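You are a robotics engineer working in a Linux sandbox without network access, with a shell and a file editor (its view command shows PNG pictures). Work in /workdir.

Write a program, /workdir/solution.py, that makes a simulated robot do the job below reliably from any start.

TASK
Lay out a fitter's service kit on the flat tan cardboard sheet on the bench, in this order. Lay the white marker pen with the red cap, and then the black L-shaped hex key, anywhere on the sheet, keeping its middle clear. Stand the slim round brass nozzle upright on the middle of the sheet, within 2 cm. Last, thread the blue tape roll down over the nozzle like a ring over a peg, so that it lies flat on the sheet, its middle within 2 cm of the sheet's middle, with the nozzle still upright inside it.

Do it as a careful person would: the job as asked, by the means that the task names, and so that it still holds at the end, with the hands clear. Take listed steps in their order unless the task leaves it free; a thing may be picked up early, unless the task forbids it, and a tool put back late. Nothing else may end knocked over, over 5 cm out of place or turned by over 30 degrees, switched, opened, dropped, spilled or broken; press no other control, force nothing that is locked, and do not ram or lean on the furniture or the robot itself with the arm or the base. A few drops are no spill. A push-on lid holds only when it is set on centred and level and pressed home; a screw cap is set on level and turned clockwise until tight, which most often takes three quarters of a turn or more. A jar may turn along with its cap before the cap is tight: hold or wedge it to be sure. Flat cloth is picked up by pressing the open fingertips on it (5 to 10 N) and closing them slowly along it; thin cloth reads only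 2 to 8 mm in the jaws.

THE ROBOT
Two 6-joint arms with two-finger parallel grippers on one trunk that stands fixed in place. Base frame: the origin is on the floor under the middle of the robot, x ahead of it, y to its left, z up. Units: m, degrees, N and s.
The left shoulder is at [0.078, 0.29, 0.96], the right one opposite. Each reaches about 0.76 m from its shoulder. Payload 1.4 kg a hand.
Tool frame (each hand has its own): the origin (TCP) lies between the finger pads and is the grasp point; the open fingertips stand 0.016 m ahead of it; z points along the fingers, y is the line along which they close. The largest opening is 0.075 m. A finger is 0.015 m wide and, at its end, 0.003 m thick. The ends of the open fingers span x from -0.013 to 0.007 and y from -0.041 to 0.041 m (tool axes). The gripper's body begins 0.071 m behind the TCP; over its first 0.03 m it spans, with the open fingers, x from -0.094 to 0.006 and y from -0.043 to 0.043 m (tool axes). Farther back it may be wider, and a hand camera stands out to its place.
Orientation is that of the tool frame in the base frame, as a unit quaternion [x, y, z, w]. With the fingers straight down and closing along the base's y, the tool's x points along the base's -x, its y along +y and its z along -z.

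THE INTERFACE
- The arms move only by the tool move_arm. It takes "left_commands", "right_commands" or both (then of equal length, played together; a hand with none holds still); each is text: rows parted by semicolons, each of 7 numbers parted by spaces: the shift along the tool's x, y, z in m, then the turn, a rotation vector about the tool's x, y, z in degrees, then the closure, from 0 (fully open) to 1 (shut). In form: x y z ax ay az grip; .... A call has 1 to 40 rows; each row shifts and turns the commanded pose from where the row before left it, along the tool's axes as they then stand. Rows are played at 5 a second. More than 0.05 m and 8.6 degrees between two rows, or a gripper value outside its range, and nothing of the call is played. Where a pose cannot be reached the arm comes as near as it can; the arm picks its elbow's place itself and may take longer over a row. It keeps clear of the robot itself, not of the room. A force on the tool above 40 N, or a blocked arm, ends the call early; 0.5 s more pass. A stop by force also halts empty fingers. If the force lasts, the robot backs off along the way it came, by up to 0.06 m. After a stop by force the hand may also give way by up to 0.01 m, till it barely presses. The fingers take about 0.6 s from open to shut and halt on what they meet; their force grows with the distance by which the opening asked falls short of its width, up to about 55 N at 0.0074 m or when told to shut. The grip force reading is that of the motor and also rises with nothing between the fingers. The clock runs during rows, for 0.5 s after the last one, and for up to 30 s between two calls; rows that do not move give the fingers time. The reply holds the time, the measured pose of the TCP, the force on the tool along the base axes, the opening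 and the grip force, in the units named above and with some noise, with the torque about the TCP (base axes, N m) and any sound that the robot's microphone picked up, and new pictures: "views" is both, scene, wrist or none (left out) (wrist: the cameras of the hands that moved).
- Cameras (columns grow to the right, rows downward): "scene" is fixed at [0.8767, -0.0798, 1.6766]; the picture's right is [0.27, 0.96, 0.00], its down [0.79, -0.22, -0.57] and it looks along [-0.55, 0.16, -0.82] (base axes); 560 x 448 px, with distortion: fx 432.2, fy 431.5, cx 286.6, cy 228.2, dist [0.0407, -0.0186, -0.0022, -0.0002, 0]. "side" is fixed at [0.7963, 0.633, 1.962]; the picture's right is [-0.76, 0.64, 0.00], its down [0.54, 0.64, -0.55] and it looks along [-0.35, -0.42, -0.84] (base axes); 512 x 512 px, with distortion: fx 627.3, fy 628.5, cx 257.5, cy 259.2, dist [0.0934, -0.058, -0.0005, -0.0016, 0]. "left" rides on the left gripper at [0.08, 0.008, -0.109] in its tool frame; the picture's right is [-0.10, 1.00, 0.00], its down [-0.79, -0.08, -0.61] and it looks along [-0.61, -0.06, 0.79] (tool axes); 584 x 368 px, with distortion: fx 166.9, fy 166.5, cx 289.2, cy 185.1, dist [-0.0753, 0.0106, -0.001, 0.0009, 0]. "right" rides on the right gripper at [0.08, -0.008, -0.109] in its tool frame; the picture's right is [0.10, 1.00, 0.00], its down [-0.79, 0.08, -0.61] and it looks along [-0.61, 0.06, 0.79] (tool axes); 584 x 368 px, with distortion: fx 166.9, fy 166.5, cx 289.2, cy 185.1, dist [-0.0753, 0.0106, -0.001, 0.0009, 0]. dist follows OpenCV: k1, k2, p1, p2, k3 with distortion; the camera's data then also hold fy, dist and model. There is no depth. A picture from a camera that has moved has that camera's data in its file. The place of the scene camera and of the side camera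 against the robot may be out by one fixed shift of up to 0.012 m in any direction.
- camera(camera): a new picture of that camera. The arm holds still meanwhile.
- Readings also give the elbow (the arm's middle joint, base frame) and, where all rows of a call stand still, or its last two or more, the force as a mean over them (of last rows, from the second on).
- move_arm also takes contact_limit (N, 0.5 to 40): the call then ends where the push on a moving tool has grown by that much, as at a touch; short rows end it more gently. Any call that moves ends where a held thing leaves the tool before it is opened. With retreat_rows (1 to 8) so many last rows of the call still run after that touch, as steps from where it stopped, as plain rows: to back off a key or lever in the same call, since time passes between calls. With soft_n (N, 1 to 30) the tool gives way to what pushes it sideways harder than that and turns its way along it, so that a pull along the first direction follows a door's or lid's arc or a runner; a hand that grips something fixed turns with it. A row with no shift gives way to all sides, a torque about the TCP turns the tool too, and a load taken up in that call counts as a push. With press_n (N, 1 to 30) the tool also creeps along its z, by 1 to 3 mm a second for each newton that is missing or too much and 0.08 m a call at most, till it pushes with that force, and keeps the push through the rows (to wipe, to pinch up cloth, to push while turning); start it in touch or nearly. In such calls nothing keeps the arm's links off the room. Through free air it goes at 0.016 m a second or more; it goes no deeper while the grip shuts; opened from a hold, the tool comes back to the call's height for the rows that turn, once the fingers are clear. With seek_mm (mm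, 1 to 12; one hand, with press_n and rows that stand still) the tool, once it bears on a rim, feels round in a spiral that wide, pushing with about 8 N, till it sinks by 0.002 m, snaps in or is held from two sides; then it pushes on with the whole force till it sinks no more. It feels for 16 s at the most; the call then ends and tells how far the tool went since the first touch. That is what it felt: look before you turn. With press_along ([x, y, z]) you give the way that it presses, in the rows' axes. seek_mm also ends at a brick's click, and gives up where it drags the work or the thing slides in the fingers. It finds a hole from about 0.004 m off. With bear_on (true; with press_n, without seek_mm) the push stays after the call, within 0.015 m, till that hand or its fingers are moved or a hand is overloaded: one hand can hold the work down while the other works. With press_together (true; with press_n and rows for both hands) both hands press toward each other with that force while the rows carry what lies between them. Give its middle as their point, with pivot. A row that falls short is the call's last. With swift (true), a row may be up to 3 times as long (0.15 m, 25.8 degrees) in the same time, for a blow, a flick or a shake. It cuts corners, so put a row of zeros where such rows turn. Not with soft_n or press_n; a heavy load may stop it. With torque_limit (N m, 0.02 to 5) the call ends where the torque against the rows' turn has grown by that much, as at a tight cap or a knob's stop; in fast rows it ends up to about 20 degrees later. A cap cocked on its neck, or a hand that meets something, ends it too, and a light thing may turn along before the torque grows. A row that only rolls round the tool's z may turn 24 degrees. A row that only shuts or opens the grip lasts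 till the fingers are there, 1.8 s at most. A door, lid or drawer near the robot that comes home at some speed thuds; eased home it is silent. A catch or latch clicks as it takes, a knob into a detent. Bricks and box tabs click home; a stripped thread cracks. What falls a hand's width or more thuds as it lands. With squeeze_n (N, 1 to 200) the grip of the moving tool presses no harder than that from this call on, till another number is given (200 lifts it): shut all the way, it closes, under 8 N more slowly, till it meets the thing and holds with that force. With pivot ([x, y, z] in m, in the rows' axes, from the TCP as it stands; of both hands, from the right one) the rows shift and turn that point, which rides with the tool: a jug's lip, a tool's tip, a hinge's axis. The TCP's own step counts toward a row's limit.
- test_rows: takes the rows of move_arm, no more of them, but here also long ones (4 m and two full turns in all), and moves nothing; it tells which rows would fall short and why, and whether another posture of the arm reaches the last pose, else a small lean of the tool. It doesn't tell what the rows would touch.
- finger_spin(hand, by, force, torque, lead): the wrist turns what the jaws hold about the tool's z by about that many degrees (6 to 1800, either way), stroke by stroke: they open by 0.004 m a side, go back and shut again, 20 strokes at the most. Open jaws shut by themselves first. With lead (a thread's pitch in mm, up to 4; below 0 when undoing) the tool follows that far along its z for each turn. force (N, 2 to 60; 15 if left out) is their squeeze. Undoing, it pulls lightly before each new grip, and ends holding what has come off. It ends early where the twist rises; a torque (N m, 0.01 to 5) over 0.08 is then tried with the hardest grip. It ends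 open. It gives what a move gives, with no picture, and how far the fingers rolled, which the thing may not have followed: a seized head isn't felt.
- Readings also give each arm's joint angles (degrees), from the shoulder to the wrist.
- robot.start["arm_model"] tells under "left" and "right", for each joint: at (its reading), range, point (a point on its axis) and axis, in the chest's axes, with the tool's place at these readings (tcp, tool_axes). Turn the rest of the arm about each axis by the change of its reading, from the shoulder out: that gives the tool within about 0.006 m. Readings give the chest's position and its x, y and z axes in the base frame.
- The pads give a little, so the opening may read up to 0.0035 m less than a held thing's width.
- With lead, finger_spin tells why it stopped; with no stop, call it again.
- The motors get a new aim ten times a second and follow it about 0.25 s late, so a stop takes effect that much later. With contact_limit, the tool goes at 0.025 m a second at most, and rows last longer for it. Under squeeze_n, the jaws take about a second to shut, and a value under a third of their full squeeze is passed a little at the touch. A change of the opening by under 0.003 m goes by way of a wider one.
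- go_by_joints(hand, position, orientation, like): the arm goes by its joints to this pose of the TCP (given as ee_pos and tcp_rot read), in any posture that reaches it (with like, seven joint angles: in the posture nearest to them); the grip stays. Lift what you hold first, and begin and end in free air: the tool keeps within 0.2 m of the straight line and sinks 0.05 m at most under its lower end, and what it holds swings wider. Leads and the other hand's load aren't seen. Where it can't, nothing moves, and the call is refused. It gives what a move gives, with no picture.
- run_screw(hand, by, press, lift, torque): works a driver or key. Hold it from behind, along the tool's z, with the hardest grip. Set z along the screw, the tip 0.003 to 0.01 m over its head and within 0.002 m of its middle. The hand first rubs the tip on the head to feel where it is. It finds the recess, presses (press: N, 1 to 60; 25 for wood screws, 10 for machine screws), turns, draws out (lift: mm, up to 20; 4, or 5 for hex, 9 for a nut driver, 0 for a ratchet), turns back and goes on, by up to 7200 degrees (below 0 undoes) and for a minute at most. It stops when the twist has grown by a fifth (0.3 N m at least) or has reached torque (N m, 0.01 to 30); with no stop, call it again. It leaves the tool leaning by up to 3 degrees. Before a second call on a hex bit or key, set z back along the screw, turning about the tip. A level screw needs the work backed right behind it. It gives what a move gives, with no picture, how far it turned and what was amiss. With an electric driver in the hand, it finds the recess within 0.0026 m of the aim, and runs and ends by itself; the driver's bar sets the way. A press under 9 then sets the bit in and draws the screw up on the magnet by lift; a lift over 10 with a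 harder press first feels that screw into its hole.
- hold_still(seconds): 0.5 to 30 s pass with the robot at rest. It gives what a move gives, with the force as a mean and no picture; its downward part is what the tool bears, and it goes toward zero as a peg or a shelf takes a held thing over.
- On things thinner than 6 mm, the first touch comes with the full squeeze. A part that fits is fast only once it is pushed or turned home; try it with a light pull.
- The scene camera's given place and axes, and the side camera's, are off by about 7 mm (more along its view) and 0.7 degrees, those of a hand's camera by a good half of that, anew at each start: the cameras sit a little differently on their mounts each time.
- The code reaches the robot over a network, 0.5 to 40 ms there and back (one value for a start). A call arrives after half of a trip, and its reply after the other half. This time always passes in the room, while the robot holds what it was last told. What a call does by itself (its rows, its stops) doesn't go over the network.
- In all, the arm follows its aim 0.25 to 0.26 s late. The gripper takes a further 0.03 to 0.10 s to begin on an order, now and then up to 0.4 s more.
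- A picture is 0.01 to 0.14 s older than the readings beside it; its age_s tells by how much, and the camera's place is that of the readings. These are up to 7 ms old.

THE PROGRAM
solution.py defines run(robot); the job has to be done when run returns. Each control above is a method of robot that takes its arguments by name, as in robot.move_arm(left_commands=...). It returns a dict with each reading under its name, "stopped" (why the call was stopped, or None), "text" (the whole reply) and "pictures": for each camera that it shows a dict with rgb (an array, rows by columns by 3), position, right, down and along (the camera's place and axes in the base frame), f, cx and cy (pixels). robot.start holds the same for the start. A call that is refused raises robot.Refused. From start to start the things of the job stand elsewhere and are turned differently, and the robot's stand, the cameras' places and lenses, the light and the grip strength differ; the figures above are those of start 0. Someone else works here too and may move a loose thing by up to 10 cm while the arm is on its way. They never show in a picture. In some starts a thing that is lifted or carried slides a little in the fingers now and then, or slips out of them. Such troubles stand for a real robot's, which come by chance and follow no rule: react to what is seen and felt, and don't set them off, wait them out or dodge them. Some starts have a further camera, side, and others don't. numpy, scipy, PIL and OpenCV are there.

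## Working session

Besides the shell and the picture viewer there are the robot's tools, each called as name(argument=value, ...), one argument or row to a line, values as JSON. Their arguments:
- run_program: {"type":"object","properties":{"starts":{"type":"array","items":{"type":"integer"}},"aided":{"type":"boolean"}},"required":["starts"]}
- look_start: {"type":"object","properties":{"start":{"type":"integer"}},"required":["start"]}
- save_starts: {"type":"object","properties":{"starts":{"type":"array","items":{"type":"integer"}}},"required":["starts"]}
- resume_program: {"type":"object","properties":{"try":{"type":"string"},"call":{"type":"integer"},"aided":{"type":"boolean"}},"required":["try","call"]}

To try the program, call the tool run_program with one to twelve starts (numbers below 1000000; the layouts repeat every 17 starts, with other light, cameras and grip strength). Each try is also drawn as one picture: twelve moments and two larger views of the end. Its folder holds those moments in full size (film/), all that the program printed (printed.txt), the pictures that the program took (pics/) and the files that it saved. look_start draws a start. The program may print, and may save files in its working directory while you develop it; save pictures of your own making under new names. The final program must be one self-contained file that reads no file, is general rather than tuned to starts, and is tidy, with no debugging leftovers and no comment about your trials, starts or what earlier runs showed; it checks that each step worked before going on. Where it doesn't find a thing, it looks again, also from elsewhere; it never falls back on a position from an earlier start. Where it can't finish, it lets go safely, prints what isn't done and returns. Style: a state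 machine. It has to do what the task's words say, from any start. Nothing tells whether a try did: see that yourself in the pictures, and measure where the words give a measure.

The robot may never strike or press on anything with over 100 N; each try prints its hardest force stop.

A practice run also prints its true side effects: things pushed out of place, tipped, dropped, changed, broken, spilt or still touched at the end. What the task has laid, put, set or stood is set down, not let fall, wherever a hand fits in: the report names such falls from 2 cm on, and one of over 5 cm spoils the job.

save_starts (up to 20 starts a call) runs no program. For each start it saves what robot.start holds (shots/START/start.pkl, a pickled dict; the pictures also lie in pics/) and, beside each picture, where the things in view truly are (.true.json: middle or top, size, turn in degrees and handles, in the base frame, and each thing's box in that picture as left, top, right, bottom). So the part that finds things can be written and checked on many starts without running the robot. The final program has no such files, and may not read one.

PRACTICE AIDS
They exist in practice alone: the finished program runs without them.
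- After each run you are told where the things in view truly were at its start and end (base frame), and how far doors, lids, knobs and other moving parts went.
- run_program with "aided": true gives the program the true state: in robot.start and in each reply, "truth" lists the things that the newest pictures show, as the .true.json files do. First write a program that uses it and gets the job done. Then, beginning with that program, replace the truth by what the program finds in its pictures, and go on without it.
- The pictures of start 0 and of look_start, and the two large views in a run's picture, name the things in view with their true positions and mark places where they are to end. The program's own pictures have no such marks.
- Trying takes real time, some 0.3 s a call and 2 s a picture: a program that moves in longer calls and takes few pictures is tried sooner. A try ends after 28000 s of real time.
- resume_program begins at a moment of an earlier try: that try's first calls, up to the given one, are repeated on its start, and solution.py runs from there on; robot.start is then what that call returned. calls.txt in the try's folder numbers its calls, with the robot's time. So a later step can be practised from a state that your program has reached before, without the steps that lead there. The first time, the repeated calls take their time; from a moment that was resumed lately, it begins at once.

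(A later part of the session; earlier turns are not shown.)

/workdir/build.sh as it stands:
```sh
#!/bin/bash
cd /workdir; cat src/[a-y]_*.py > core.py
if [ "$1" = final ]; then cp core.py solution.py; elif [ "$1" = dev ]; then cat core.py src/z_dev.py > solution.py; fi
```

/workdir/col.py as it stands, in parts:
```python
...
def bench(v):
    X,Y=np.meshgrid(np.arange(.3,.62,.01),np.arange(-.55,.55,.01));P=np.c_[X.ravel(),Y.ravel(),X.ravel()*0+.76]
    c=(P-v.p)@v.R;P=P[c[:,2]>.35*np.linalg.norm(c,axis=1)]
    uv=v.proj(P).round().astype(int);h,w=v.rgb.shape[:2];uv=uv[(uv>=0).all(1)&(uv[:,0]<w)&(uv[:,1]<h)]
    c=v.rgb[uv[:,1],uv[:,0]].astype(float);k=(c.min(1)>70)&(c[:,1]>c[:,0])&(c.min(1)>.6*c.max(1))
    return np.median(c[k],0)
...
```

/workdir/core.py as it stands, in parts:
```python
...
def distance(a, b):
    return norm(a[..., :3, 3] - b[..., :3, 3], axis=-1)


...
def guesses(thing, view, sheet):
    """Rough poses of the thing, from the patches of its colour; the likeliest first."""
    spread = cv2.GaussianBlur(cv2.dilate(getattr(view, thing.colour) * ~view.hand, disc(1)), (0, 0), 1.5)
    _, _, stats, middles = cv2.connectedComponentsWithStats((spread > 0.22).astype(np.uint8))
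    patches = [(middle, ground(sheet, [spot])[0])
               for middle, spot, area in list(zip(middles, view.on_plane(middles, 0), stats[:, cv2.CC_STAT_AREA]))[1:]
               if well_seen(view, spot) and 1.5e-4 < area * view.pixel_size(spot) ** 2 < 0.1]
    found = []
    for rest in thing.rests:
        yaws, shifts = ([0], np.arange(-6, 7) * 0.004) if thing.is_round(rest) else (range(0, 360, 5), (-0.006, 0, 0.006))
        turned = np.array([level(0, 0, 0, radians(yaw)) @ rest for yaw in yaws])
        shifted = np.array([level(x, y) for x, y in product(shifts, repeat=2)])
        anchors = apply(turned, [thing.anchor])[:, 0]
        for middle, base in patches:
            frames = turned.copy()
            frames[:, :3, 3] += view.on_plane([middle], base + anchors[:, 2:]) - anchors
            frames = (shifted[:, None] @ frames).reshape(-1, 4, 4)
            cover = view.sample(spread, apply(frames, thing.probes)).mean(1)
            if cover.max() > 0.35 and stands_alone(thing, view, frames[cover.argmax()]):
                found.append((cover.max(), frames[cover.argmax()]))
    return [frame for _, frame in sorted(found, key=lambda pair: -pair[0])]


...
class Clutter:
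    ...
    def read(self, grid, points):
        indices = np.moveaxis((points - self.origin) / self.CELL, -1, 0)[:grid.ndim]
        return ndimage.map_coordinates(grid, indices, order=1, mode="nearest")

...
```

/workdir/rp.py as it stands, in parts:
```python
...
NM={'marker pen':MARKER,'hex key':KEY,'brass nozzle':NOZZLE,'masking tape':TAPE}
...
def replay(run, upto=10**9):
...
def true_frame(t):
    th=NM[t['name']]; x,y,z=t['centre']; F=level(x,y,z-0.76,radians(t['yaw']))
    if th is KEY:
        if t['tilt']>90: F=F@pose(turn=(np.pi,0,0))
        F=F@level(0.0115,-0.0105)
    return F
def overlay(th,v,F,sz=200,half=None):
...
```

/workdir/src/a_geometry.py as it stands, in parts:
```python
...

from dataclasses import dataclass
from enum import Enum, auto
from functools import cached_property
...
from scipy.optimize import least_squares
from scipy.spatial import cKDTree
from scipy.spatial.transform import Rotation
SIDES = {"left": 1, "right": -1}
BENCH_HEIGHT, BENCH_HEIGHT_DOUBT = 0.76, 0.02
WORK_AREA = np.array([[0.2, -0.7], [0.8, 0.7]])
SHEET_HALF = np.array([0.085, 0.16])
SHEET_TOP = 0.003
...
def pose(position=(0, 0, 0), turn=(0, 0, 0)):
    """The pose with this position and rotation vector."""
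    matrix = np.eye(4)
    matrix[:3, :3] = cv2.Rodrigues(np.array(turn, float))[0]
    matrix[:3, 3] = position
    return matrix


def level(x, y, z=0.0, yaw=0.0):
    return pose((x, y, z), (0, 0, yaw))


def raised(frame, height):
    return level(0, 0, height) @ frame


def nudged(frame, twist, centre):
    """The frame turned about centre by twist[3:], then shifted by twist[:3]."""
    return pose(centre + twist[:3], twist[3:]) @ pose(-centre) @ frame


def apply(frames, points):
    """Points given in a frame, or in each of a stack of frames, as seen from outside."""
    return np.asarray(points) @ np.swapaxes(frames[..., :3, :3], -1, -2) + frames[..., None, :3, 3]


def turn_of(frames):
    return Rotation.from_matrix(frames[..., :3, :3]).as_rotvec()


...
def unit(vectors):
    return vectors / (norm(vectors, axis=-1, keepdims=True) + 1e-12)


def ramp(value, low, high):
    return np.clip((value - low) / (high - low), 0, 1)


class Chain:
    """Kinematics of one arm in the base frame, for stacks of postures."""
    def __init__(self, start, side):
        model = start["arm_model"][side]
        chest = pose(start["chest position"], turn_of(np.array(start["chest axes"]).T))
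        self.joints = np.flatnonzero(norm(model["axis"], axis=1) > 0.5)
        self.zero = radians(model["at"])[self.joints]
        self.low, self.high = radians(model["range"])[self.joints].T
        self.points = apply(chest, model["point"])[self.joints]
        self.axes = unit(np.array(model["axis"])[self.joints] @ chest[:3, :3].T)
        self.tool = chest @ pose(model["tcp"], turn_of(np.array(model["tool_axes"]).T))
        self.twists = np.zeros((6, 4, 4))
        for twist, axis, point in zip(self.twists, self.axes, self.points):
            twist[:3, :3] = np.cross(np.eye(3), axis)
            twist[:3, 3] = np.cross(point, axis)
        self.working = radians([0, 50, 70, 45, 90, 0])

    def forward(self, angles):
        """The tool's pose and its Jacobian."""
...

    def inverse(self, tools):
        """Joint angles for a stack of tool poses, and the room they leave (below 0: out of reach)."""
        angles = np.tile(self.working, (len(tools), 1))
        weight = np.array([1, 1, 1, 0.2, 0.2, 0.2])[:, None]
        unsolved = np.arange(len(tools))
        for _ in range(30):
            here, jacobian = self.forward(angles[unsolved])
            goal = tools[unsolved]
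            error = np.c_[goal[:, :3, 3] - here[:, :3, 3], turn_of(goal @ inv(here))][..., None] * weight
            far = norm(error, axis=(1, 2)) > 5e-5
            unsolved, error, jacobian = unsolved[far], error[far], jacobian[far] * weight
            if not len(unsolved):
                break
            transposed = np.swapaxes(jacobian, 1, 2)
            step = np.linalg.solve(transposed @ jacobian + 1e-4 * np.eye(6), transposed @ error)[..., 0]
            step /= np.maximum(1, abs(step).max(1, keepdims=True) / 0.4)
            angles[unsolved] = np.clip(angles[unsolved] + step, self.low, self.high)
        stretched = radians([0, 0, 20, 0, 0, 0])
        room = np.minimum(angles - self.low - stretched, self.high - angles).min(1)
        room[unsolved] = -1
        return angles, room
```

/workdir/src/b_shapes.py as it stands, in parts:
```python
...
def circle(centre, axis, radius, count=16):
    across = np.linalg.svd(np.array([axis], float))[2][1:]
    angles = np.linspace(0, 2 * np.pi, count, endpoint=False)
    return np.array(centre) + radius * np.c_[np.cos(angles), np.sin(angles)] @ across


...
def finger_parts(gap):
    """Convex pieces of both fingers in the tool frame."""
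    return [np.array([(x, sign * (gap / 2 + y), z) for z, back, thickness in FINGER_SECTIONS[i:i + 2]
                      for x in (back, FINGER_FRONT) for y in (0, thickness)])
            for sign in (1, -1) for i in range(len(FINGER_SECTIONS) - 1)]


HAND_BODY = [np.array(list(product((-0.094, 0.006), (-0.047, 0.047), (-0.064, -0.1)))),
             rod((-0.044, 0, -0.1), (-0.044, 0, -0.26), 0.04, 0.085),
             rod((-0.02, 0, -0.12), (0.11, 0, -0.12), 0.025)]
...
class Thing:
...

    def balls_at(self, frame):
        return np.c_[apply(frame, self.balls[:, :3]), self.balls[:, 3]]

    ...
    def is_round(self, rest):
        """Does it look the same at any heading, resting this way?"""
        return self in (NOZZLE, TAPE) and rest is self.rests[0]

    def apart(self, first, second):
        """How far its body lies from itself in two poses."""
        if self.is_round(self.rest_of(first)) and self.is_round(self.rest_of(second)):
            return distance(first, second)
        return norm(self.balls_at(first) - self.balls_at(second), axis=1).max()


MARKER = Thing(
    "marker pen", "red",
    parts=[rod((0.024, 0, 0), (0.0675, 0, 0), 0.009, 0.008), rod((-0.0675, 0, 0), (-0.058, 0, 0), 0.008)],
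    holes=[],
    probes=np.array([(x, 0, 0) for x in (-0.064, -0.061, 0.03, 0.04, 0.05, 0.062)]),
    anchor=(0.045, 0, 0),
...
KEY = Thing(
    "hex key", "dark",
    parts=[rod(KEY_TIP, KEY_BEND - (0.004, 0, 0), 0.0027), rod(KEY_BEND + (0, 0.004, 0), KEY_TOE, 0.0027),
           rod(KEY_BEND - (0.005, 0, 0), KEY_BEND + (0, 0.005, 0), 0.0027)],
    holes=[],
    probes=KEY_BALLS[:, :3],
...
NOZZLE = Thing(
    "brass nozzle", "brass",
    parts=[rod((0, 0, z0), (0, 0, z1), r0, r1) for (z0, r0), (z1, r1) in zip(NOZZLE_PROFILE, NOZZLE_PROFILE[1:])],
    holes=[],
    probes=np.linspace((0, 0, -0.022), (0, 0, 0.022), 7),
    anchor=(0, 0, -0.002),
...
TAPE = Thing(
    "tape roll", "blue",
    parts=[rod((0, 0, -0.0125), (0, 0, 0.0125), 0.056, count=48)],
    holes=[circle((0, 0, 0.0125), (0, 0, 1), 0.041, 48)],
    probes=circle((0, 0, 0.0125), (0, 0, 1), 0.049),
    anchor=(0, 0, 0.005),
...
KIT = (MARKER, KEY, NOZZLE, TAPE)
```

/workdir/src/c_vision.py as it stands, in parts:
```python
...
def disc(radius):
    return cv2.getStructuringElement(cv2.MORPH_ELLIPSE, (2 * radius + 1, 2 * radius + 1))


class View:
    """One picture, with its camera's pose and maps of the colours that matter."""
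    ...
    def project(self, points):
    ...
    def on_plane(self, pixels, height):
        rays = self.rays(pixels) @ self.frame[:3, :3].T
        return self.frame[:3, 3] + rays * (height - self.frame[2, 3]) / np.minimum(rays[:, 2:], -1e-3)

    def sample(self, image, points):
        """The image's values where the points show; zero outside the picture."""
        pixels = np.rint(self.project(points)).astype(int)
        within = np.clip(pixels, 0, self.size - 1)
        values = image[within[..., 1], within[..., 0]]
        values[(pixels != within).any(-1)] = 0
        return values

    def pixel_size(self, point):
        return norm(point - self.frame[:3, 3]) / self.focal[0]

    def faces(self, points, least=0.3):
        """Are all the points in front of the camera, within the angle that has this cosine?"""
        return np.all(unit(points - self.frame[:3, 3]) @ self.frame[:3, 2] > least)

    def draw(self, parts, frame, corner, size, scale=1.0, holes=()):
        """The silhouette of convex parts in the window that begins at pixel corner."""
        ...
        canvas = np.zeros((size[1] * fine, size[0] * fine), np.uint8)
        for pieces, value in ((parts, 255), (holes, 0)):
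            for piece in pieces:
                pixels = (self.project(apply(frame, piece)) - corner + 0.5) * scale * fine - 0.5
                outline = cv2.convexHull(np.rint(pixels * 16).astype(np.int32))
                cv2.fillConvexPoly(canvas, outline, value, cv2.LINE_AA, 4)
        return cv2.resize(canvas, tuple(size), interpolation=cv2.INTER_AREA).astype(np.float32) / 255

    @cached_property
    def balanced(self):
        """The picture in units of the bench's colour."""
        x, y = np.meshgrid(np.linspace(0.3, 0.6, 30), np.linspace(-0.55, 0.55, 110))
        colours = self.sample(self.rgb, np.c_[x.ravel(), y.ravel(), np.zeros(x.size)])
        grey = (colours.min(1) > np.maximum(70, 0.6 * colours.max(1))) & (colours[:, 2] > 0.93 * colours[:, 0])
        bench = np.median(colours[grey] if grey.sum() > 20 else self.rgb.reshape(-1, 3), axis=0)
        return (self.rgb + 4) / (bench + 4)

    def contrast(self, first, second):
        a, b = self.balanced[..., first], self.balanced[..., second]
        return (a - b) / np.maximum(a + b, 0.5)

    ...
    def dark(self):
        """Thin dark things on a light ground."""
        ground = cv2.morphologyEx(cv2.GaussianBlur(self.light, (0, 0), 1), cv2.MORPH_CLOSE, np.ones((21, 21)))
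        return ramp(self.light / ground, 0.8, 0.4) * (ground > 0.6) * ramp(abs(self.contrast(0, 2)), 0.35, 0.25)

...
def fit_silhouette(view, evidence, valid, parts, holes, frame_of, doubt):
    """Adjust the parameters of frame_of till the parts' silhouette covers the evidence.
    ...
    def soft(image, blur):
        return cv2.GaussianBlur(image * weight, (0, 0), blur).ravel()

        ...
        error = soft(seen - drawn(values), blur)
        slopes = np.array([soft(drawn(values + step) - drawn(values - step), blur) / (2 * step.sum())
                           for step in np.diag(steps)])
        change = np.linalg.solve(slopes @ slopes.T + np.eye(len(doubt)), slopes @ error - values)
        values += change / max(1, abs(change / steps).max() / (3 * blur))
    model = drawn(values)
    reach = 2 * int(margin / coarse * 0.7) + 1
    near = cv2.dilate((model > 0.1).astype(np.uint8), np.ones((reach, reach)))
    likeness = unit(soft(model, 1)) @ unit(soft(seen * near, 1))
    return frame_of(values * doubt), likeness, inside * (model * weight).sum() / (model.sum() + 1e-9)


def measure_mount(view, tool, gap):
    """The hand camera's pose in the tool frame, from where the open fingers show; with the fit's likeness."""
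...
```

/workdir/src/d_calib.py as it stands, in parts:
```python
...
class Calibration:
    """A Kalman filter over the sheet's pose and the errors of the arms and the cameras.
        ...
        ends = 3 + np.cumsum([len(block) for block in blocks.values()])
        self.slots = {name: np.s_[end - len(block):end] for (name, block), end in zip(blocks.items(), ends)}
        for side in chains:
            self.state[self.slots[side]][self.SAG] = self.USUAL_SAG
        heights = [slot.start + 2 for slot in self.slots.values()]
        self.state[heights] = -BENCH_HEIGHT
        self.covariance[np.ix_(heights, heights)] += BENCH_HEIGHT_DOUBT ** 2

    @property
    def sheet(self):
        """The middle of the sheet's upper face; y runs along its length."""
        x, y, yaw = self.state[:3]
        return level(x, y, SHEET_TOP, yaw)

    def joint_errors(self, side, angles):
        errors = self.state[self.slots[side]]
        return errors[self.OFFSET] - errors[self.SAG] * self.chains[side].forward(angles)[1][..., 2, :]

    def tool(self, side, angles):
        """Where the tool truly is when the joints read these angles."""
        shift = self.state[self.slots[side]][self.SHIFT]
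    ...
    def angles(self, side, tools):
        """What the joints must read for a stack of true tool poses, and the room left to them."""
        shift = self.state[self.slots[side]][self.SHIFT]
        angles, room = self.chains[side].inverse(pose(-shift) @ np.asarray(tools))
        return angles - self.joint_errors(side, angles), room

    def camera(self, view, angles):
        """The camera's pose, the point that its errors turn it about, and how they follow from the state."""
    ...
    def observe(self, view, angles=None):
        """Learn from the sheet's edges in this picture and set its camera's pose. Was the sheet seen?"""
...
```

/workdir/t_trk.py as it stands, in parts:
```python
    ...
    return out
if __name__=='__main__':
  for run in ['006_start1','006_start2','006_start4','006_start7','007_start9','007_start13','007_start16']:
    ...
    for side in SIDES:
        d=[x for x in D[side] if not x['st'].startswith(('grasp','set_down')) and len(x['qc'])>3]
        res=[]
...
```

View /workdir/v/a.png

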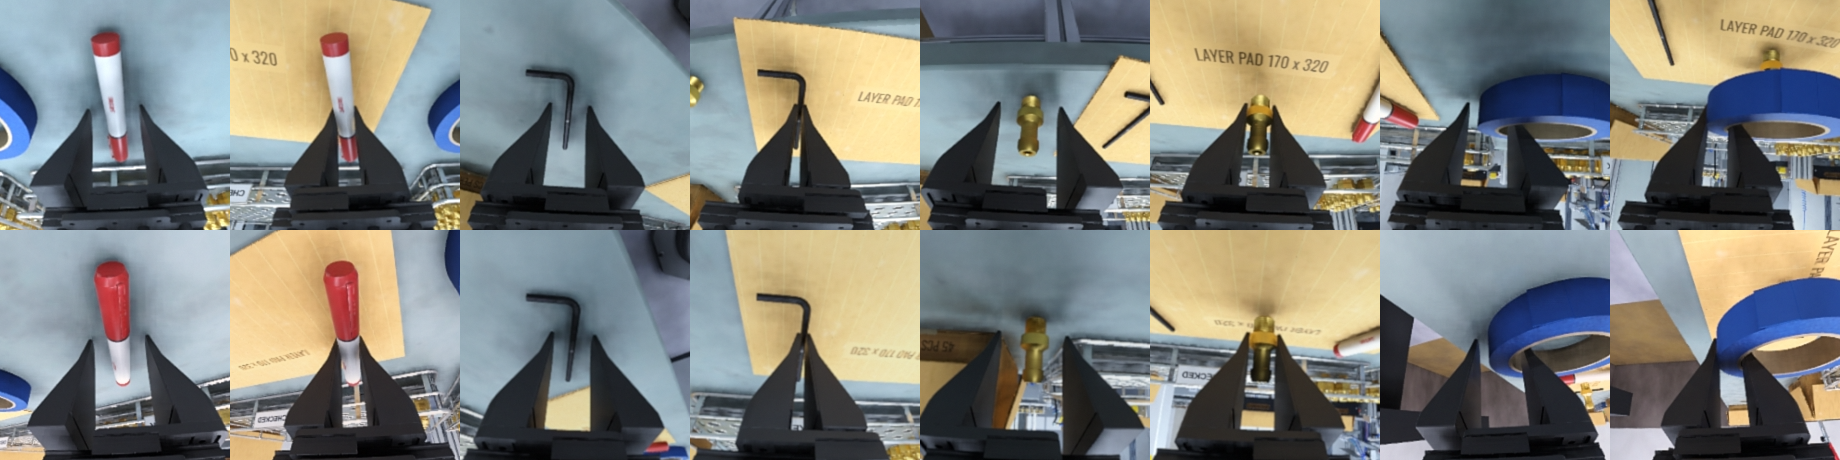

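```bash
cd /workdir; cp -r src src_v1; python - <<'E'
p='src/a_geometry.py'; s=open(p).read()
old=s[s.index('    def inverse(self, tools):'):]
new='''    def inverse(self, tools):
        """Joint angles for a stack of tool poses, and which of the poses they truly give."""
        angles = np.tile(self.working, (len(tools), 1))
        weight = np.array([1, 1, 1, 0.2, 0.2, 0.2])[:, None]
        unsolved = np.arange(len(tools))
        for _ in range(30):
            if not len(unsolved):
                break
            here, jacobian = self.forward(angles[unsolved])
            goal = tools[unsolved]
            error = np.c_[goal[:, :3, 3] - here[:, :3, 3], turn_of(goal @ inv(here))][..., None] * weight
            far = norm(error, axis=(1, 2)) > 5e-5
            unsolved, error, jacobian = unsolved[far], error[far], jacobian[far] * weight
            transposed = np.swapaxes(jacobian, 1, 2)
            step = np.linalg.solve(transposed @ jacobian + 1e-4 * np.eye(6), transposed @ error)[..., 0]
            step /= np.maximum(1, abs(step).max(1, keepdims=True) / 0.4)
            angles[unsolved] = np.clip(angles[unsolved] + step, self.low - 0.15, self.high + 0.15)
        return angles, ~np.isin(np.arange(len(tools)), unsolved)

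    def room(self, angles):
        """How far the joints are from the nearest of their limits."""
        return np.minimum(angles - self.low, self.high - angles).min(-1)
'''
s=s.replace(old,new)
s=s.replace('''        self.points = apply(chest''','''        self.low[2] += radians(20)  # the elbow is never to be stretched
        self.points = apply(chest''')
s=s.replace("from scipy.spatial import cKDTree","from scipy.spatial import ConvexHull, cKDTree").replace("from dataclasses import dataclass\n","from contextlib import suppress\nfrom dataclasses import dataclass\n")
open(p,'w').write(s)

p='src/d_calib.py'; s=open(p).read()
s=s.replace('''        angles, room = self.chains[side].inverse(pose(-shift) @ np.asarray(tools))
        return angles - self.joint_errors(side, angles), room
''','''        angles, solved = self.chains[side].inverse(pose(-shift) @ np.asarray(tools))
        angles -= self.joint_errors(side, angles)
        return angles, np.where(solved, self.chains[side].room(angles), -1)
''')
open(p,'w').write(s)

p='src/c_vision.py'; s=open(p).read()
s=s.replace('''        return ramp(self.light / ground, 0.8, 0.4) * (ground > 0.6) * ramp(abs(self.contrast(0, 2)), 0.35, 0.25)''',
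'''        return ramp(self.light / ground, 0.8, 0.4) * (ground > 0.6) * ramp(self.contrast(2, 0), 0.35, 0.25) * (1 - self.red)''')
open(p,'w').write(s)
E
cat > src/e_find.py <<'E'


# ---------------------------------------------------------- finding things

@dataclass
class Sighting:
    frame: np.ndarray
    likeness: float
    visible: float
    view: View

    @property
    def weight(self):
        """How much it counts: more if it fits well, is in plain view and is seen from close by."""
        return (self.likeness - 0.6) * self.visible * np.sqrt(0.002 / self.view.pixel_size(self.frame[:3, 3]))


class Finder:
    """Looks for one thing in one picture."""

    def __init__(self, world, thing, view):
        self.world, self.thing, self.view = world, thing, view
        self.valid = ~view.hand
        for other, frame in world.places.items():
            if other is not thing:
                self.valid &= ~view.covered_by(other.balls_at(frame))
        self.evidence = getattr(view, thing.colour) * self.valid

    def sightings(self, starts):
        """The good fits among those that begin at these resting poses."""
        fits = [self.fit(lambda change, start=start: nudged(start, np.r_[change[:2], 0, 0, 0, change[2]], start[:3, 3]),
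                         (0.02, 0.02, 0.4)) for start in starts if self.can_see(start[:3, 3])]
        return [fit for fit in fits if fit.likeness > self.thing.likeness and fit.visible > 0.55]

    def fit(self, frame_of, doubt):
        thing = self.thing
        return Sighting(*fit_silhouette(self.view, self.evidence, self.valid, thing.parts, thing.holes, frame_of, doubt),
                        self.view)

    def can_see(self, point):
        """Is the point on the open bench, near enough, and neither seen edgewise nor from the corner of the eye?"""
        view = self.view
        return (np.all((point[:2] > WORK_AREA[0]) & (point[:2] < WORK_AREA[1])) and view.faces(point, 0.45)
                and view.pixel_size(point) < 0.004 and unit(view.frame[:3, 3] - point)[2] > 0.3
                and self.world.clutter.clearance(point[None])[0] > -0.03)

    def stands_alone(self, frame):
        """Is its colour mostly absent round it? This tells the kit from the stock in the trays."""
        thing, view = self.thing, self.view
        ring = np.vstack([circle(frame[:3, 3], (0, 0, 1), thing.radius + gap, 48) for gap in (0.01, 0.017, 0.024, 0.031)])
        outline = cv2.convexHull(view.project(apply(frame, np.vstack(thing.parts))).astype(np.float32))
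        beyond = [cv2.pointPolygonTest(outline, pixel, True) < -2 for pixel in view.project(ring)]
        return np.mean(view.sample(self.evidence, ring) * beyond) < 0.1

    def guesses(self):
        """The likeliest rough poses of the thing, from the patches of its colour."""
        thing, view = self.thing, self.view
        spread = cv2.GaussianBlur(cv2.dilate(self.evidence, disc(1)), (0, 0), 1.5)
        _, _, stats, middles = cv2.connectedComponentsWithStats((spread > 0.22).astype(np.uint8))
        patches = list(zip(middles, view.on_plane(middles, thing.rests[0][2, 3]), stats[:, cv2.CC_STAT_AREA]))[1:]
        patches = [(middle, self.world.ground(spot)) for middle, spot, area in patches
                   if 1.5e-4 < area * view.pixel_size(spot) ** 2 < 0.1 and self.can_see(spot)]
        found = []
        for rest, half in product(thing.rests, (0, 180)):
            if thing.is_round(rest) and half:
                continue
            yaws, shifts = range(half, half + 180, 5), (-0.006, 0, 0.006)
            if thing.is_round(rest):
                yaws, shifts = [0], np.linspace(-0.7, 0.7, 15) * thing.radius
            turned = np.array([level(0, 0, 0, radians(yaw)) @ rest for yaw in yaws])
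            shifted = np.array([level(x, y) for x, y in product(shifts, repeat=2)])
            anchors = apply(turned, [thing.anchor])[:, 0]
            for middle, base in patches:
                frames = turned.copy()
                frames[:, :3, 3] += view.on_plane([middle], base + anchors[:, 2:]) - anchors
                frames = (shifted[:, None] @ frames).reshape(-1, 4, 4)
                cover = view.sample(spread, apply(frames, thing.probes)).mean(1)
                if cover.max() > 0.35 and self.stands_alone(frames[cover.argmax()]):
                    found.append((cover.max(), frames[cover.argmax()]))
        return [frame for _, frame in sorted(found, key=lambda pair: -pair[0])[:6]]


class Clutter:
    """The room behind the sheet that no picture has shown to be empty."""

    CELL, LAYERS = 0.01, 13

    def __init__(self):
        self.origin = np.r_[WORK_AREA[0], 0]
        shape = *np.rint(np.ptp(WORK_AREA, axis=0) / self.CELL).astype(int), self.LAYERS
        self.cells = self.origin + self.CELL * np.moveaxis(np.indices(shape), 0, -1)
        self.solid = np.zeros(shape, bool)
        self.distances = np.ones(shape)

    def carve(self, views, sheet):
        """Whatever lies between a camera and the bare bench or the sheet is empty."""
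        self.solid = self.cells[..., 0] > sheet[0, 3] + 0.04
        for view in views:
            known = view.bare | view.tan * (view.draw([Calibration.CORNERS], sheet, (0, 0), view.size) > 0.5)
            _, labels, stats, _ = cv2.connectedComponentsWithStats(known)
            known = known * (stats[labels, cv2.CC_STAT_AREA] > 1500)
            known = cv2.dilate(cv2.morphologyEx(known, cv2.MORPH_CLOSE, disc(4)), disc(2)) * ~view.hand
            steep = unit(view.frame[:3, 3] - self.cells)[..., 2] > 0.55
            self.solid &= ~(steep & (view.sample(known, self.cells) > 0))
        self.measure()

    def leave_out(self, balls):
        """The things of the kit are no clutter."""
        gaps, nearest = cKDTree(balls[:, :3]).query(self.cells)
        self.solid &= gaps > balls[nearest, 3] + 0.012
        self.measure()

    def measure(self):
        self.solid = ndimage.binary_opening(self.solid, np.ones((5, 5, 1)))
        if self.solid.any():
            solid = np.pad(self.solid, ((0, 0), (0, 0), (0, 12)))
            self.distances = self.CELL * np.where(solid, 0.5 - ndimage.distance_transform_edt(solid),
                                                  ndimage.distance_transform_edt(~solid) - 0.5)

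    def clearance(self, points):
        """How far the points are from the clutter; below zero within it."""
        indices = np.moveaxis((points - self.origin) / self.CELL, -1, 0)
        return ndimage.map_coordinates(self.distances, indices, order=1, mode="nearest")


class World:
    """All that is known of the bench, kept up to date from the robot's replies."""

    def __init__(self, start):
        self.chains = {side: Chain(start, side) for side in SIDES}
        self.fixed_cameras = [name for name in start["pictures"] if name not in SIDES]
        self.calibration = Calibration(self.chains, self.fixed_cameras)
        self.clutter = Clutter()
        self.readings = dict(start)
        self.places = {}
        self.bench = None
        self.failed_poses = []
        self.mount_likeness = dict.fromkeys(SIDES, 0.0)

    @property
    def sheet(self):
        return self.calibration.sheet

    def angles(self, side):
        return radians(self.readings[f"{side}_joint angles"])[self.chains[side].joints] if side in SIDES else None

    def tool(self, side):
        return self.calibration.tool(side, self.angles(side))

    def gap(self, side):
        return self.readings[f"{side}_finger_gap"]

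    def ground(self, point):
        """The height of what lies under the point: the sheet or the bench."""
        return SHEET_TOP * np.all(abs(apply(inv(self.sheet), [point])[0, :2]) < SHEET_HALF)

    def off_bench(self, points):
        """How far the points lie outside the stretch of bench on which things have been seen to lie."""
        return (points[:, :2] @ self.bench.equations[:, :2].T + self.bench.equations[:, 2]).max(1)

    def see(self, pictures):
        """Calibrated views of pictures that were taken with the arms where they are now."""
        riding = {thing: inv(self.sheet) @ frame for thing, frame in self.places.items() if self.ground(frame[:3, 3])}
        views = [View(name, pictures[name]) for name in sorted(pictures, key=lambda name: name in SIDES)]
        for view in views:
            if view.name in SIDES:
                self.check_mount(view)
            self.calibration.observe(view, self.angles(view.name))
        for view in views:
            view.frame = self.calibration.camera(view, self.angles(view.name))[0]
            self.mask_hands(view)
        self.places.update({thing: self.sheet @ frame for thing, frame in riding.items()})
        return views

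    def check_mount(self, view):
        side = view.name
        tool = raised(self.chains[side].forward(self.angles(side))[0], -BENCH_HEIGHT)
        self.calibration.mounts.setdefault(side, inv(tool) @ view.frame)
        if self.mount_likeness[side] < 0.993 and self.gap(side) > 0.07:
            mount, likeness = measure_mount(view, tool, self.gap(side))
            if likeness > max(0.9, self.mount_likeness[side] + 0.003):
                self.calibration.mounts[side], self.mount_likeness[side] = mount, likeness

    def mask_hands(self, view):
        for side in SIDES:
            tool = self.tool(side)
            parts = [part for part in finger_parts(self.gap(side)) + HAND_BODY if view.faces(apply(tool, part))]
            view.hand |= cv2.dilate(view.draw(parts, tool, (0, 0), view.size), disc(1)) > 0.1

    def map_out(self, views):
        """From the first look round: the clutter, the things and the stretch of bench that bears them."""
        self.clutter.carve(views, self.sheet)
        self.locate(views)
        for thing, frame in self.places.items():
            self.clutter.leave_out(thing.balls_at(frame))
        borne = [*apply(self.sheet, 0.6 * Calibration.CORNERS), *(frame[:3, 3] for frame in self.places.values())]
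        self.bench = ConvexHull(np.array(borne)[:, :2])

    def locate(self, views, but=None):
        """Update the things' places, the largest first. Returns those that were seen."""
        seen = []
        for thing in (TAPE, MARKER, NOZZLE, KEY):
            sighting = None if thing is but else self.sight(thing, views)
            if sighting is not None:
                self.places[thing] = sighting.frame
                seen.append(thing)
        return seen

    def sight(self, thing, views):
        """The sighting on which the pictures agree best, or None."""
        finders = [Finder(self, thing, view) for view in views]
        expected = [self.places[thing]] if thing in self.places else []
        fits = [fit for finder in finders for fit in finder.sightings(expected)]
        if not any(fit.likeness > 0.93 and fit.visible > 0.9 for fit in fits) or thing is NOZZLE:
            fits += [fit for finder in finders for fit in finder.sightings(finder.guesses())]

        def agreeing(fit):
            return [other for other in fits if thing.apart(other.frame, fit.frame) < 0.015]

        def support(fit):
            group = agreeing(fit)
            votes = sum(max((other.weight for other in group if other.view is view), default=0) for view in views)
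            return votes + sum(0.08 for frame in expected if thing.apart(fit.frame, frame) < 0.015)

        best = max(fits, key=support, default=None)
        if best is None or support(best) < 0.2:
            return None
        return max(agreeing(best), key=lambda fit: fit.weight)
E
python - <<'E'
p='/workdir/src/c_vision.py'; s=open(p).read()
s=s.replace('''    @cached_property
    def balanced(self):''','''    def covered_by(self, balls):
        """The pixels in which these balls show."""
        canvas = np.zeros(self.hand.shape, np.uint8)
        if self.faces(balls[:, :3]):
            skin = unit(np.array(list(product((-1, 0, 1), repeat=3))))
            for pixels in self.project(balls[:, None, :3] + (balls[:, None, 3:] + 0.002) * skin):
                cv2.fillConvexPoly(canvas, cv2.convexHull(np.rint(pixels).astype(np.int32)), 1)
        return canvas > 0

    @cached_property
    def balanced(self):''')
open(p,'w').write(s)
p='/workdir/src/b_shapes.py'; s=open(p).read()
s=s.replace('''    def balls_at(self, frame):''','''    @property
    def radius(self):
        return (norm(self.balls[:, :3], axis=1) + self.balls[:, 3]).max()

    def balls_at(self, frame):''')
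open(p,'w').write(s)
E
./build.sh
cat > t_see.py <<'E'
# replay aided runs: locate at each look, compare with the truth
import glob,os,time
from rp import *
from multiprocessing import Pool
NOSIDE='noside' in sys.argv
def err(th,F,t):
    T=true_frame(t)
    if th is NOZZLE:
        up=F[2,2]>0.7
        return norm(F[:2,3]-T[:2,3])+(0.1 if up!=(t['tilt']<45) else 0)
    return th.apart(F,T)
def one(run):
    out=[]; views=[]; done=False; t0=time.process_time(); E={th:[] for th in KIT}; n=0
    for i,st,vs,w,tr in replay(run,200):
        if i<0: continue
        if NOSIDE: vs=[v for v in vs if v.name!='side']
        if st.startswith('survey'):
            views+=vs
            if vs[0].name in SIDES: continue
            w.map_out(views); seen=list(w.places); held=None; must=KIT
        else:
            sub=next((th for th in KIT if th.name in st),None); kind=st.split(':')[0]
            if kind=='lift': continue
            held=sub if kind in('carry','set_down') else None
            if held: w.places[held]=true_frame(tr[[k for k in NM if NM[k] is held][0]])
            if kind=='release': F=true_frame(tr[[k for k in NM if NM[k] is sub][0]]); w.places[sub]=level(0.003,-0.002)@F
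            seen=w.locate(vs,held); must=KIT if kind=='inspect' else [sub] if not held else []
        n+=1
        for k,th in NM.items():
            if th in seen:
                e=err(th,w.places[th],tr[k]); E[th].append(e)
                if e>0.012: out.append('#%d %s WRONG %s %.0f'%(i,st[:12],th.name[:3],e*1000))
            elif th in must: out.append('#%d %s miss %s'%(i,st[:12],th.name[:3]))
    return '%s %.1fs/look med %s %s'%(run,(time.process_time()-t0)/max(n,1),[round(np.median(e)*1000) if e else 0 for e in E.values()],'; '.join(out))
if __name__=='__main__':
    runs=[os.path.basename(d) for p in sys.argv[1:] for d in sorted(glob.glob('runs/'+p))]
    cv2.setNumThreads(1)
    with Pool(2) as P:
        for r in P.imap(one,runs): print(r[:400],flush=True)
E
export OMP_NUM_THREADS=1 OPENBLAS_NUM_THREADS=1; time python t_see.py '00[567]*'
```

```text
005_start0 0.6s/look med [4, 3, 2, 2] 
006_start1 0.8s/look med [5, 4, 3, 2] #102 carry:brass  WRONG mar 216; #116 release:bras WRONG mar 212; #125 grasp:tape r miss tap; #132 carry:tape r WRONG bra 115
006_start2 0.7s/look med [6, 2, 2, 3] #64 grasp:hex ke miss hex; #129 carry:tape r WRONG bra 175; #137 carry:tape r WRONG bra 181
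006_start3 0.6s/look med [4, 3, 4, 2] #123 grasp:tape r miss tap; #130 carry:tape r WRONG bra 115
006_start4 0.7s/look med [4, 2, 2, 2] #69 grasp:hex ke miss hex; #129 grasp:tape r miss tap; #136 carry:tape r WRONG bra 113; #144 carry:tape r WRONG bra 116; #152 carry:tape r WRONG bra 256
006_start5 0.7s/look med [6, 1, 2, 2] #15 survey: WRONG mar 208; #134 carry:tape r WRONG bra 246; #150 carry:tape r WRONG bra 245; #158 carry:tape r WRONG bra 246; #166 carry:tape r WRONG bra 246; #190 carry:tape r WRONG bra 245
006_start6 0.7s/look med [5, 2, 2, 2] #78 grasp:hex ke miss hex; #85 carry:hex ke WRONG mar 208; #135 grasp:tape r miss tap; #142 carry:tape r WRONG bra 118; #150 carry:tape r WRONG bra 247
006_start7 0.7s/look med [5, 3, 5, 4] #96 grasp:brass  miss bra
006_start8 0.6s/look med [5, 2, 4, 2] #15 survey: WRONG mar 209; #63 grasp:hex ke miss hex; #123 grasp:tape r WRONG mar 120; #123 grasp:tape r miss tap; #130 carry:tape r WRONG bra 115; #138 carry:tape r WRONG bra 115; #146 carry:tape r WRONG bra 113; #154 carry:tape r WRONG bra 113; #162 carry:tape r WRONG bra 112; #170 carry:tape r WRONG bra 113
007_start10 0.3s/look med [0, 0, 0, 0] 
007_start11 0.7s/look med [4, 3, 3, 3] #62 grasp:hex ke miss hex; #120 grasp:tape r miss tap; #127 carry:tape r WRONG bra 171; #131 carry:tape r WRONG mar 20; #135 carry:tape r WRONG bra 116
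007_start12 0.8s/look med [3, 2, 1, 3] #99 grasp:brass  miss bra
007_start13 0.6s/look med [4, 3, 3, 2] #121 grasp:tape r miss tap; #128 carry:tape r WRONG bra 116; #132 carry:tape r WRONG mar 16; #136 carry:tape r WRONG bra 116; #151 release:tape WRONG bra 106
007_start14 0.6s/look med [5, 3, 2, 3] #142 grasp:tape r WRONG mar 207; #142 grasp:tape r WRONG hex 283; #149 carry:tape r WRONG mar 203; #162 release:tape WRONG mar 212
007_start15 0.6s/look med [7, 3, 4, 4] #68 grasp:hex ke WRONG hex 107; #118 grasp:brass  miss bra
007_start16 0.6s/look med [4, 3, 5, 3] #70 grasp:hex ke miss hex; #99 grasp:brass  miss bra; #134 carry:tape r WRONG bra 221
007_start9 0.6s/look med [6, 2, 2, 2] #152 carry:tape r WRONG mar 16; #160 carry:tape r WRONG mar 16; #168 carry:tape r WRONG mar 17; #176 carry:tape r WRONG mar 17; #184 carry:tape r WRONG mar 16; #192 carry:tape r WRONG mar 17; #200 carry:tape r WRONG mar 15
real	2m12.856s
user	4m6.525s
sys	0m0.911s
```

```bash
cd /workdir; cat > t_dbg.py <<'E'
# usage: run:index:thing ... ; shows per view the fit from the truth and the best other fit
from rp import *
rows=[]
for a in sys.argv[1:]:
    run,idx,nm,*only=a.split(':'); idx=int(idx); key=[k for k in NM if nm in k][0]; th=NM[key]; views=[]
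    for i,st,vs,w,tr in replay(run,idx):
        if st.startswith('survey'):
            views+=vs
            if vs[0].name not in SIDES: w.map_out(views)
    if st.startswith('survey'): vs=views[3:]
    for k in NM: w.places[NM[k]]=true_frame(tr[k])
    F=w.places[th]; ims=[]
    for v in vs:
        if only and v.name not in only: continue
        f=Finder(w,th,v)
        fit=lambda s: f.fit(lambda c: nudged(s,np.r_[c[:2],0,0,0,c[2]],s[:3,3]),(0.02,0.02,0.4))
        r=[fit(F)]; o=[x for x in map(fit,f.guesses()) if th.apart(x.frame,F)>0.012 and x.likeness>0.75]
        if o: r.append(max(o,key=lambda x:x.weight))
        v.hand=~f.valid
        for j,x in enumerate(r):
            im=overlay(th,v,x.frame,160); cv2.putText(im,'%s %.2f %.2f'%('TX'[j]+' '+v.name[:3],x.likeness,x.visible),(2,172),0,0.42,(0,255,0)); ims.append(im)
    rows+=ims
while len(rows)%10 and len(rows)>10: rows.append(rows[0]*0)
cv2.imwrite('v/a.png',np.vstack([np.hstack(rows[i:i+10]) for i in range(0,len(rows),10)])[...,::-1])
E
python t_dbg.py 006_start1:102:mar 006_start5:15:mar 006_start1:125:tape:left 006_start2:64:hex:right 007_start12:99:noz:right 006_start5:134:noz:scene:side 006_start1:132:noz 007_start13:151:noz
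```

```text
(no output)
```

View /workdir/v/a.png

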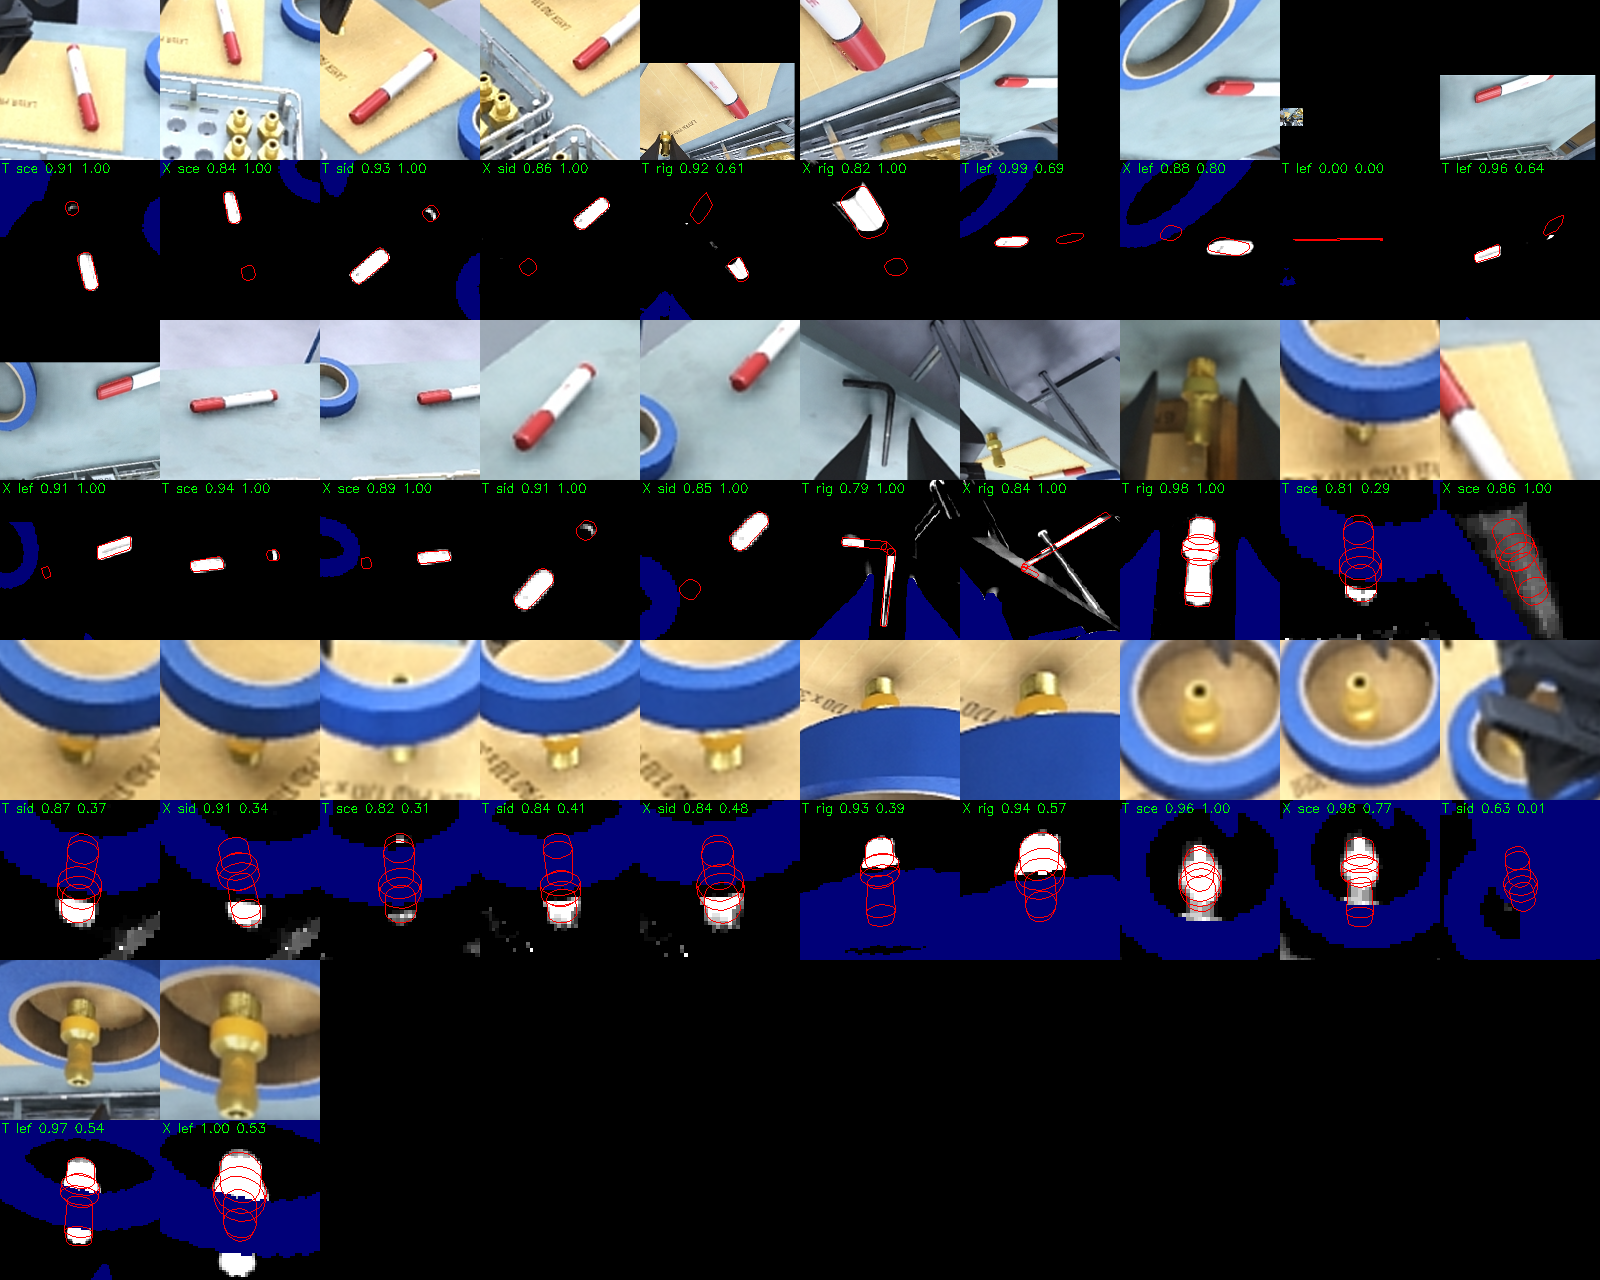

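```bash
cd /workdir; python - <<'E'
p='/workdir/src/c_vision.py'; s=open(p).read()
s=s.replace("cv2.MORPH_CLOSE, np.ones((21, 21)))","cv2.MORPH_CLOSE, np.ones((25, 25)))").replace("(ground > 0.6) * ramp","(ground > 0.42) * ramp")
s=s.replace('''    likeness = unit(soft(model, 1)) @ unit(soft(seen * near, 1))
''','''    ideal, real = soft(model, 1), soft(seen * near, 1)
    likeness = unit(ideal) @ unit(real) * ramp(ideal @ real / (ideal @ ideal + 1e-9), 0, 0.5)
''')
open(p,'w').write(s)
p='/workdir/src/e_find.py'; s=open(p).read()
s=s.replace('''        for other, frame in world.places.items():
            if other is not thing:
                self.valid &= ~view.covered_by(other.balls_at(frame))
''','''        depth = distance(view.frame, world.places[thing]) + 0.01 if thing in world.places else np.inf
        for other, frame in world.places.items():
            if other is not thing:
                balls = other.balls_at(frame)
                self.valid &= ~view.covered_by(balls[norm(balls[:, :3] - view.frame[:3, 3], axis=1) < depth])
''')
s=s.replace("def sightings(self, starts):","def sightings(self, starts, least_visible):").replace("fit.visible > 0.55]","fit.visible > least_visible]")
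s=s.replace("finder.sightings(expected)]","finder.sightings(expected, 0.55)]").replace("finder.sightings(finder.guesses())]","finder.sightings(finder.guesses(), 0.75)]")
s=s.replace('''        for rest, half in product(thing.rests, (0, 180)):
            if thing.is_round(rest) and half:
                continue
            yaws, shifts = range(half, half + 180, 5), (-0.006, 0, 0.006)
''','''        for rest in thing.rests:
            yaws, shifts = range(0, 360, 5), (-0.006, 0, 0.006)
''')
s=s.replace('''                if cover.max() > 0.35 and self.stands_alone(frames[cover.argmax()]):
                    found.append((cover.max(), frames[cover.argmax()]))
''','''                frame = frames[cover.argmax()]
                if cover.max() > 0.35 and self.stands_alone(frame):
                    found.append((cover.max(), frame))
                    if thing is NOZZLE and not thing.is_round(rest):
                        found.append((cover.max(), nudged(frame, np.r_[0, 0, 0, 0, 0, np.pi], frame[:3, 3])))
''')
s=s.replace('''            return votes + sum(0.08 for frame in expected if thing.apart(fit.frame, frame) < 0.015)
''','''            if expected and thing.apart(fit.frame, *expected) < 0.015:
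                return votes + 0.08
            return votes - (0.1 * ramp(self.off_bench(fit.frame[None, :3, 3])[0], 0.03, 0.12) if self.bench else 0)
''')
s+='''
    def in_fingers(self, thing, view, in_hand):
        """The thing as a hand's own camera shows it, near this pose in the tool frame."""
        tool = self.tool(view.name)
        return Finder(self, thing, view).fit(lambda change: tool @ pose(change[:3], change[3:]) @ in_hand,
                                             (0.006, 0.006, 0.006, 0.03, 0.05, 0.05))
'''
open(p,'w').write(s)
E
./build.sh
cat > t_hand.py <<'E'
import glob,os
from rp import *
np.set_printoptions(precision=0,suppress=True,linewidth=200)
ims=[]
for run in [os.path.basename(d) for p in sys.argv[1:] for d in sorted(glob.glob('runs/'+p))]:
    done=set(); out=[]
    for i,st,vs,w,tr in replay(run,200):
        kind=st.split(':')[0]
        if kind not in('grasp','lift','carry') or st in done: continue
        done.add(st); k=[k for k in NM if NM[k].name in st][0]; th=NM[k]; v=[v for v in vs if v.name in SIDES][0]
        F=true_frame(tr[k]); T=w.tool(v.name); r=w.in_fingers(th,v,inv(T)@F)
        d=(inv(T)@r.frame-inv(T)@F)[:3,3]*1000; a=np.degrees(T[:3,:3].T@turn_of(r.frame@inv(F)))
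        out.append('%s %.2f %.2f %s%s'%(kind[0],r.likeness,r.visible,d,a))
        if kind=='carry': print(run[4:],th.name[:3],' | '.join(out)); out=[]
        if kind!='lift' and th is not MARKER: ims.append(overlay(th,v,r.frame,150))
ims=ims[:24]; ims+=[ims[0]*0]*(-len(ims)%12)
cv2.imwrite('v/a.png',np.vstack([np.hstack(ims[i:i+12]) for i in range(0,len(ims),12)])[...,::-1])
E
python t_hand.py '006_start[2348]'
```

```text
start2 mar g 0.95 1.00 [-4. -7. -4.][0. 4. 0.] | l 0.97 0.94 [-4. -5. -4.][ 1.  1. -4.] | c 0.96 0.94 [-6. -3. -1.][ 0. -2. -3.]
start2 hex g 0.95 1.00 [-3.  1.  4.][-1.  1.  0.] | l 0.92 0.69 [-4. -1.  4.][1. 0. 2.] | c 0.99 0.71 [-1.  1.  4.][ 0. -0.  0.]
start2 bra g 0.99 1.00 [-7. -1.  9.][ 0.  3. -0.] | l 0.88 0.96 [-10.  -1.  12.][ 1.  5. -1.] | c 0.71 0.80 [-3. -2.  7.][-3.  1.  1.]
start2 tap g 0.97 0.96 [ 2. -8.  1.][ 1.  2. -1.] | l 0.97 0.94 [ 2. -8.  2.][ 1.  2. -1.] | c 0.98 0.94 [-1. -6.  3.][ 1.  2. -1.]
start3 mar g 0.93 1.00 [ 2. -2. -0.][ 0. -2.  1.] | l 0.94 0.83 [ 2. -0. -5.][ 0. -5. -1.] | c 0.92 0.78 [-0.  2. -2.][-0. -8. -2.]
start3 hex g 0.97 1.00 [-2.  4.  3.][-1.  1. -0.] | l 0.96 0.72 [-2.  3.  1.][2. 1. 3.] | c 1.00 0.79 [0. 3. 4.][-1. -0. -1.]
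start3 bra g 0.99 1.00 [-6.  4. 11.][-1.  3. -1.] | l 0.94 0.97 [-9.  3. 13.][-1.  6. -1.] | c 0.94 0.96 [-8.  2. 13.][-0.  6. -1.]
start3 tap g 0.99 0.97 [0. 4. 3.][0. 2. 1.] | l 0.99 0.96 [1. 5. 3.][-0.  2.  1.] | c 0.99 0.96 [-1.  2.  6.][ 1.  3. -0.]
start4 mar g 0.95 1.00 [ 0. -0. -9.][1. 4. 0.] | l 0.96 0.95 [-0.  2. -8.][ 1.  3. -4.] | c 0.97 0.96 [-3. -2. -2.][ 0. -4. -3.]
start4 hex g 0.95 0.82 [-2.  1.  2.][-0.  1. -0.] | l 0.90 0.59 [ 2. -1. -8.][1. 2. 1.] | c 0.86 0.64 [-4.  1.  5.][ 1.  6. -0.]
start4 bra g 0.99 1.00 [-7.  0.  7.][-0.  3. -0.] | l 0.98 0.96 [-9.  1. 10.][0. 2. 0.] | c 0.94 0.87 [-7.  4.  7.][ 3. -1. -3.]
start4 tap g 0.99 0.97 [-1. -4.  7.][-2.  5.  3.] | l 0.99 0.96 [-2. -3.  7.][-1.  4.  2.] | c 0.99 0.96 [ 2. -2.  6.][-1.  5.  3.]
start8 mar g 0.91 1.00 [-3.  0.  1.][ 0. -3. -0.] | l 0.93 0.83 [-2.  1. -4.][ 0. -6. -2.] | c 0.91 0.74 [-3.  3.  2.][  1. -11.  -3.]
start8 hex g 0.96 1.00 [-3.  4.  3.][-1.  1.  1.] | l 0.99 0.68 [-3.  4.  3.][-0. -1.  1.] | c 0.99 0.69 [-2.  1.  7.][-1. -1. -0.]
start8 bra g 0.98 1.00 [-6. -2. 11.][-0.  2. -0.] | l 0.97 0.97 [-8. -2. 14.][ 1.  5. -1.] | c 0.96 0.97 [-8. -2. 12.][-0.  5.  1.]
start8 tap g 1.00 0.97 [-2.  3.  5.][0. 1. 0.] | l 1.00 0.95 [-1.  2.  5.][0. 1. 1.] | c 0.99 0.96 [-2.  1.  5.][1. 3. 0.]
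```

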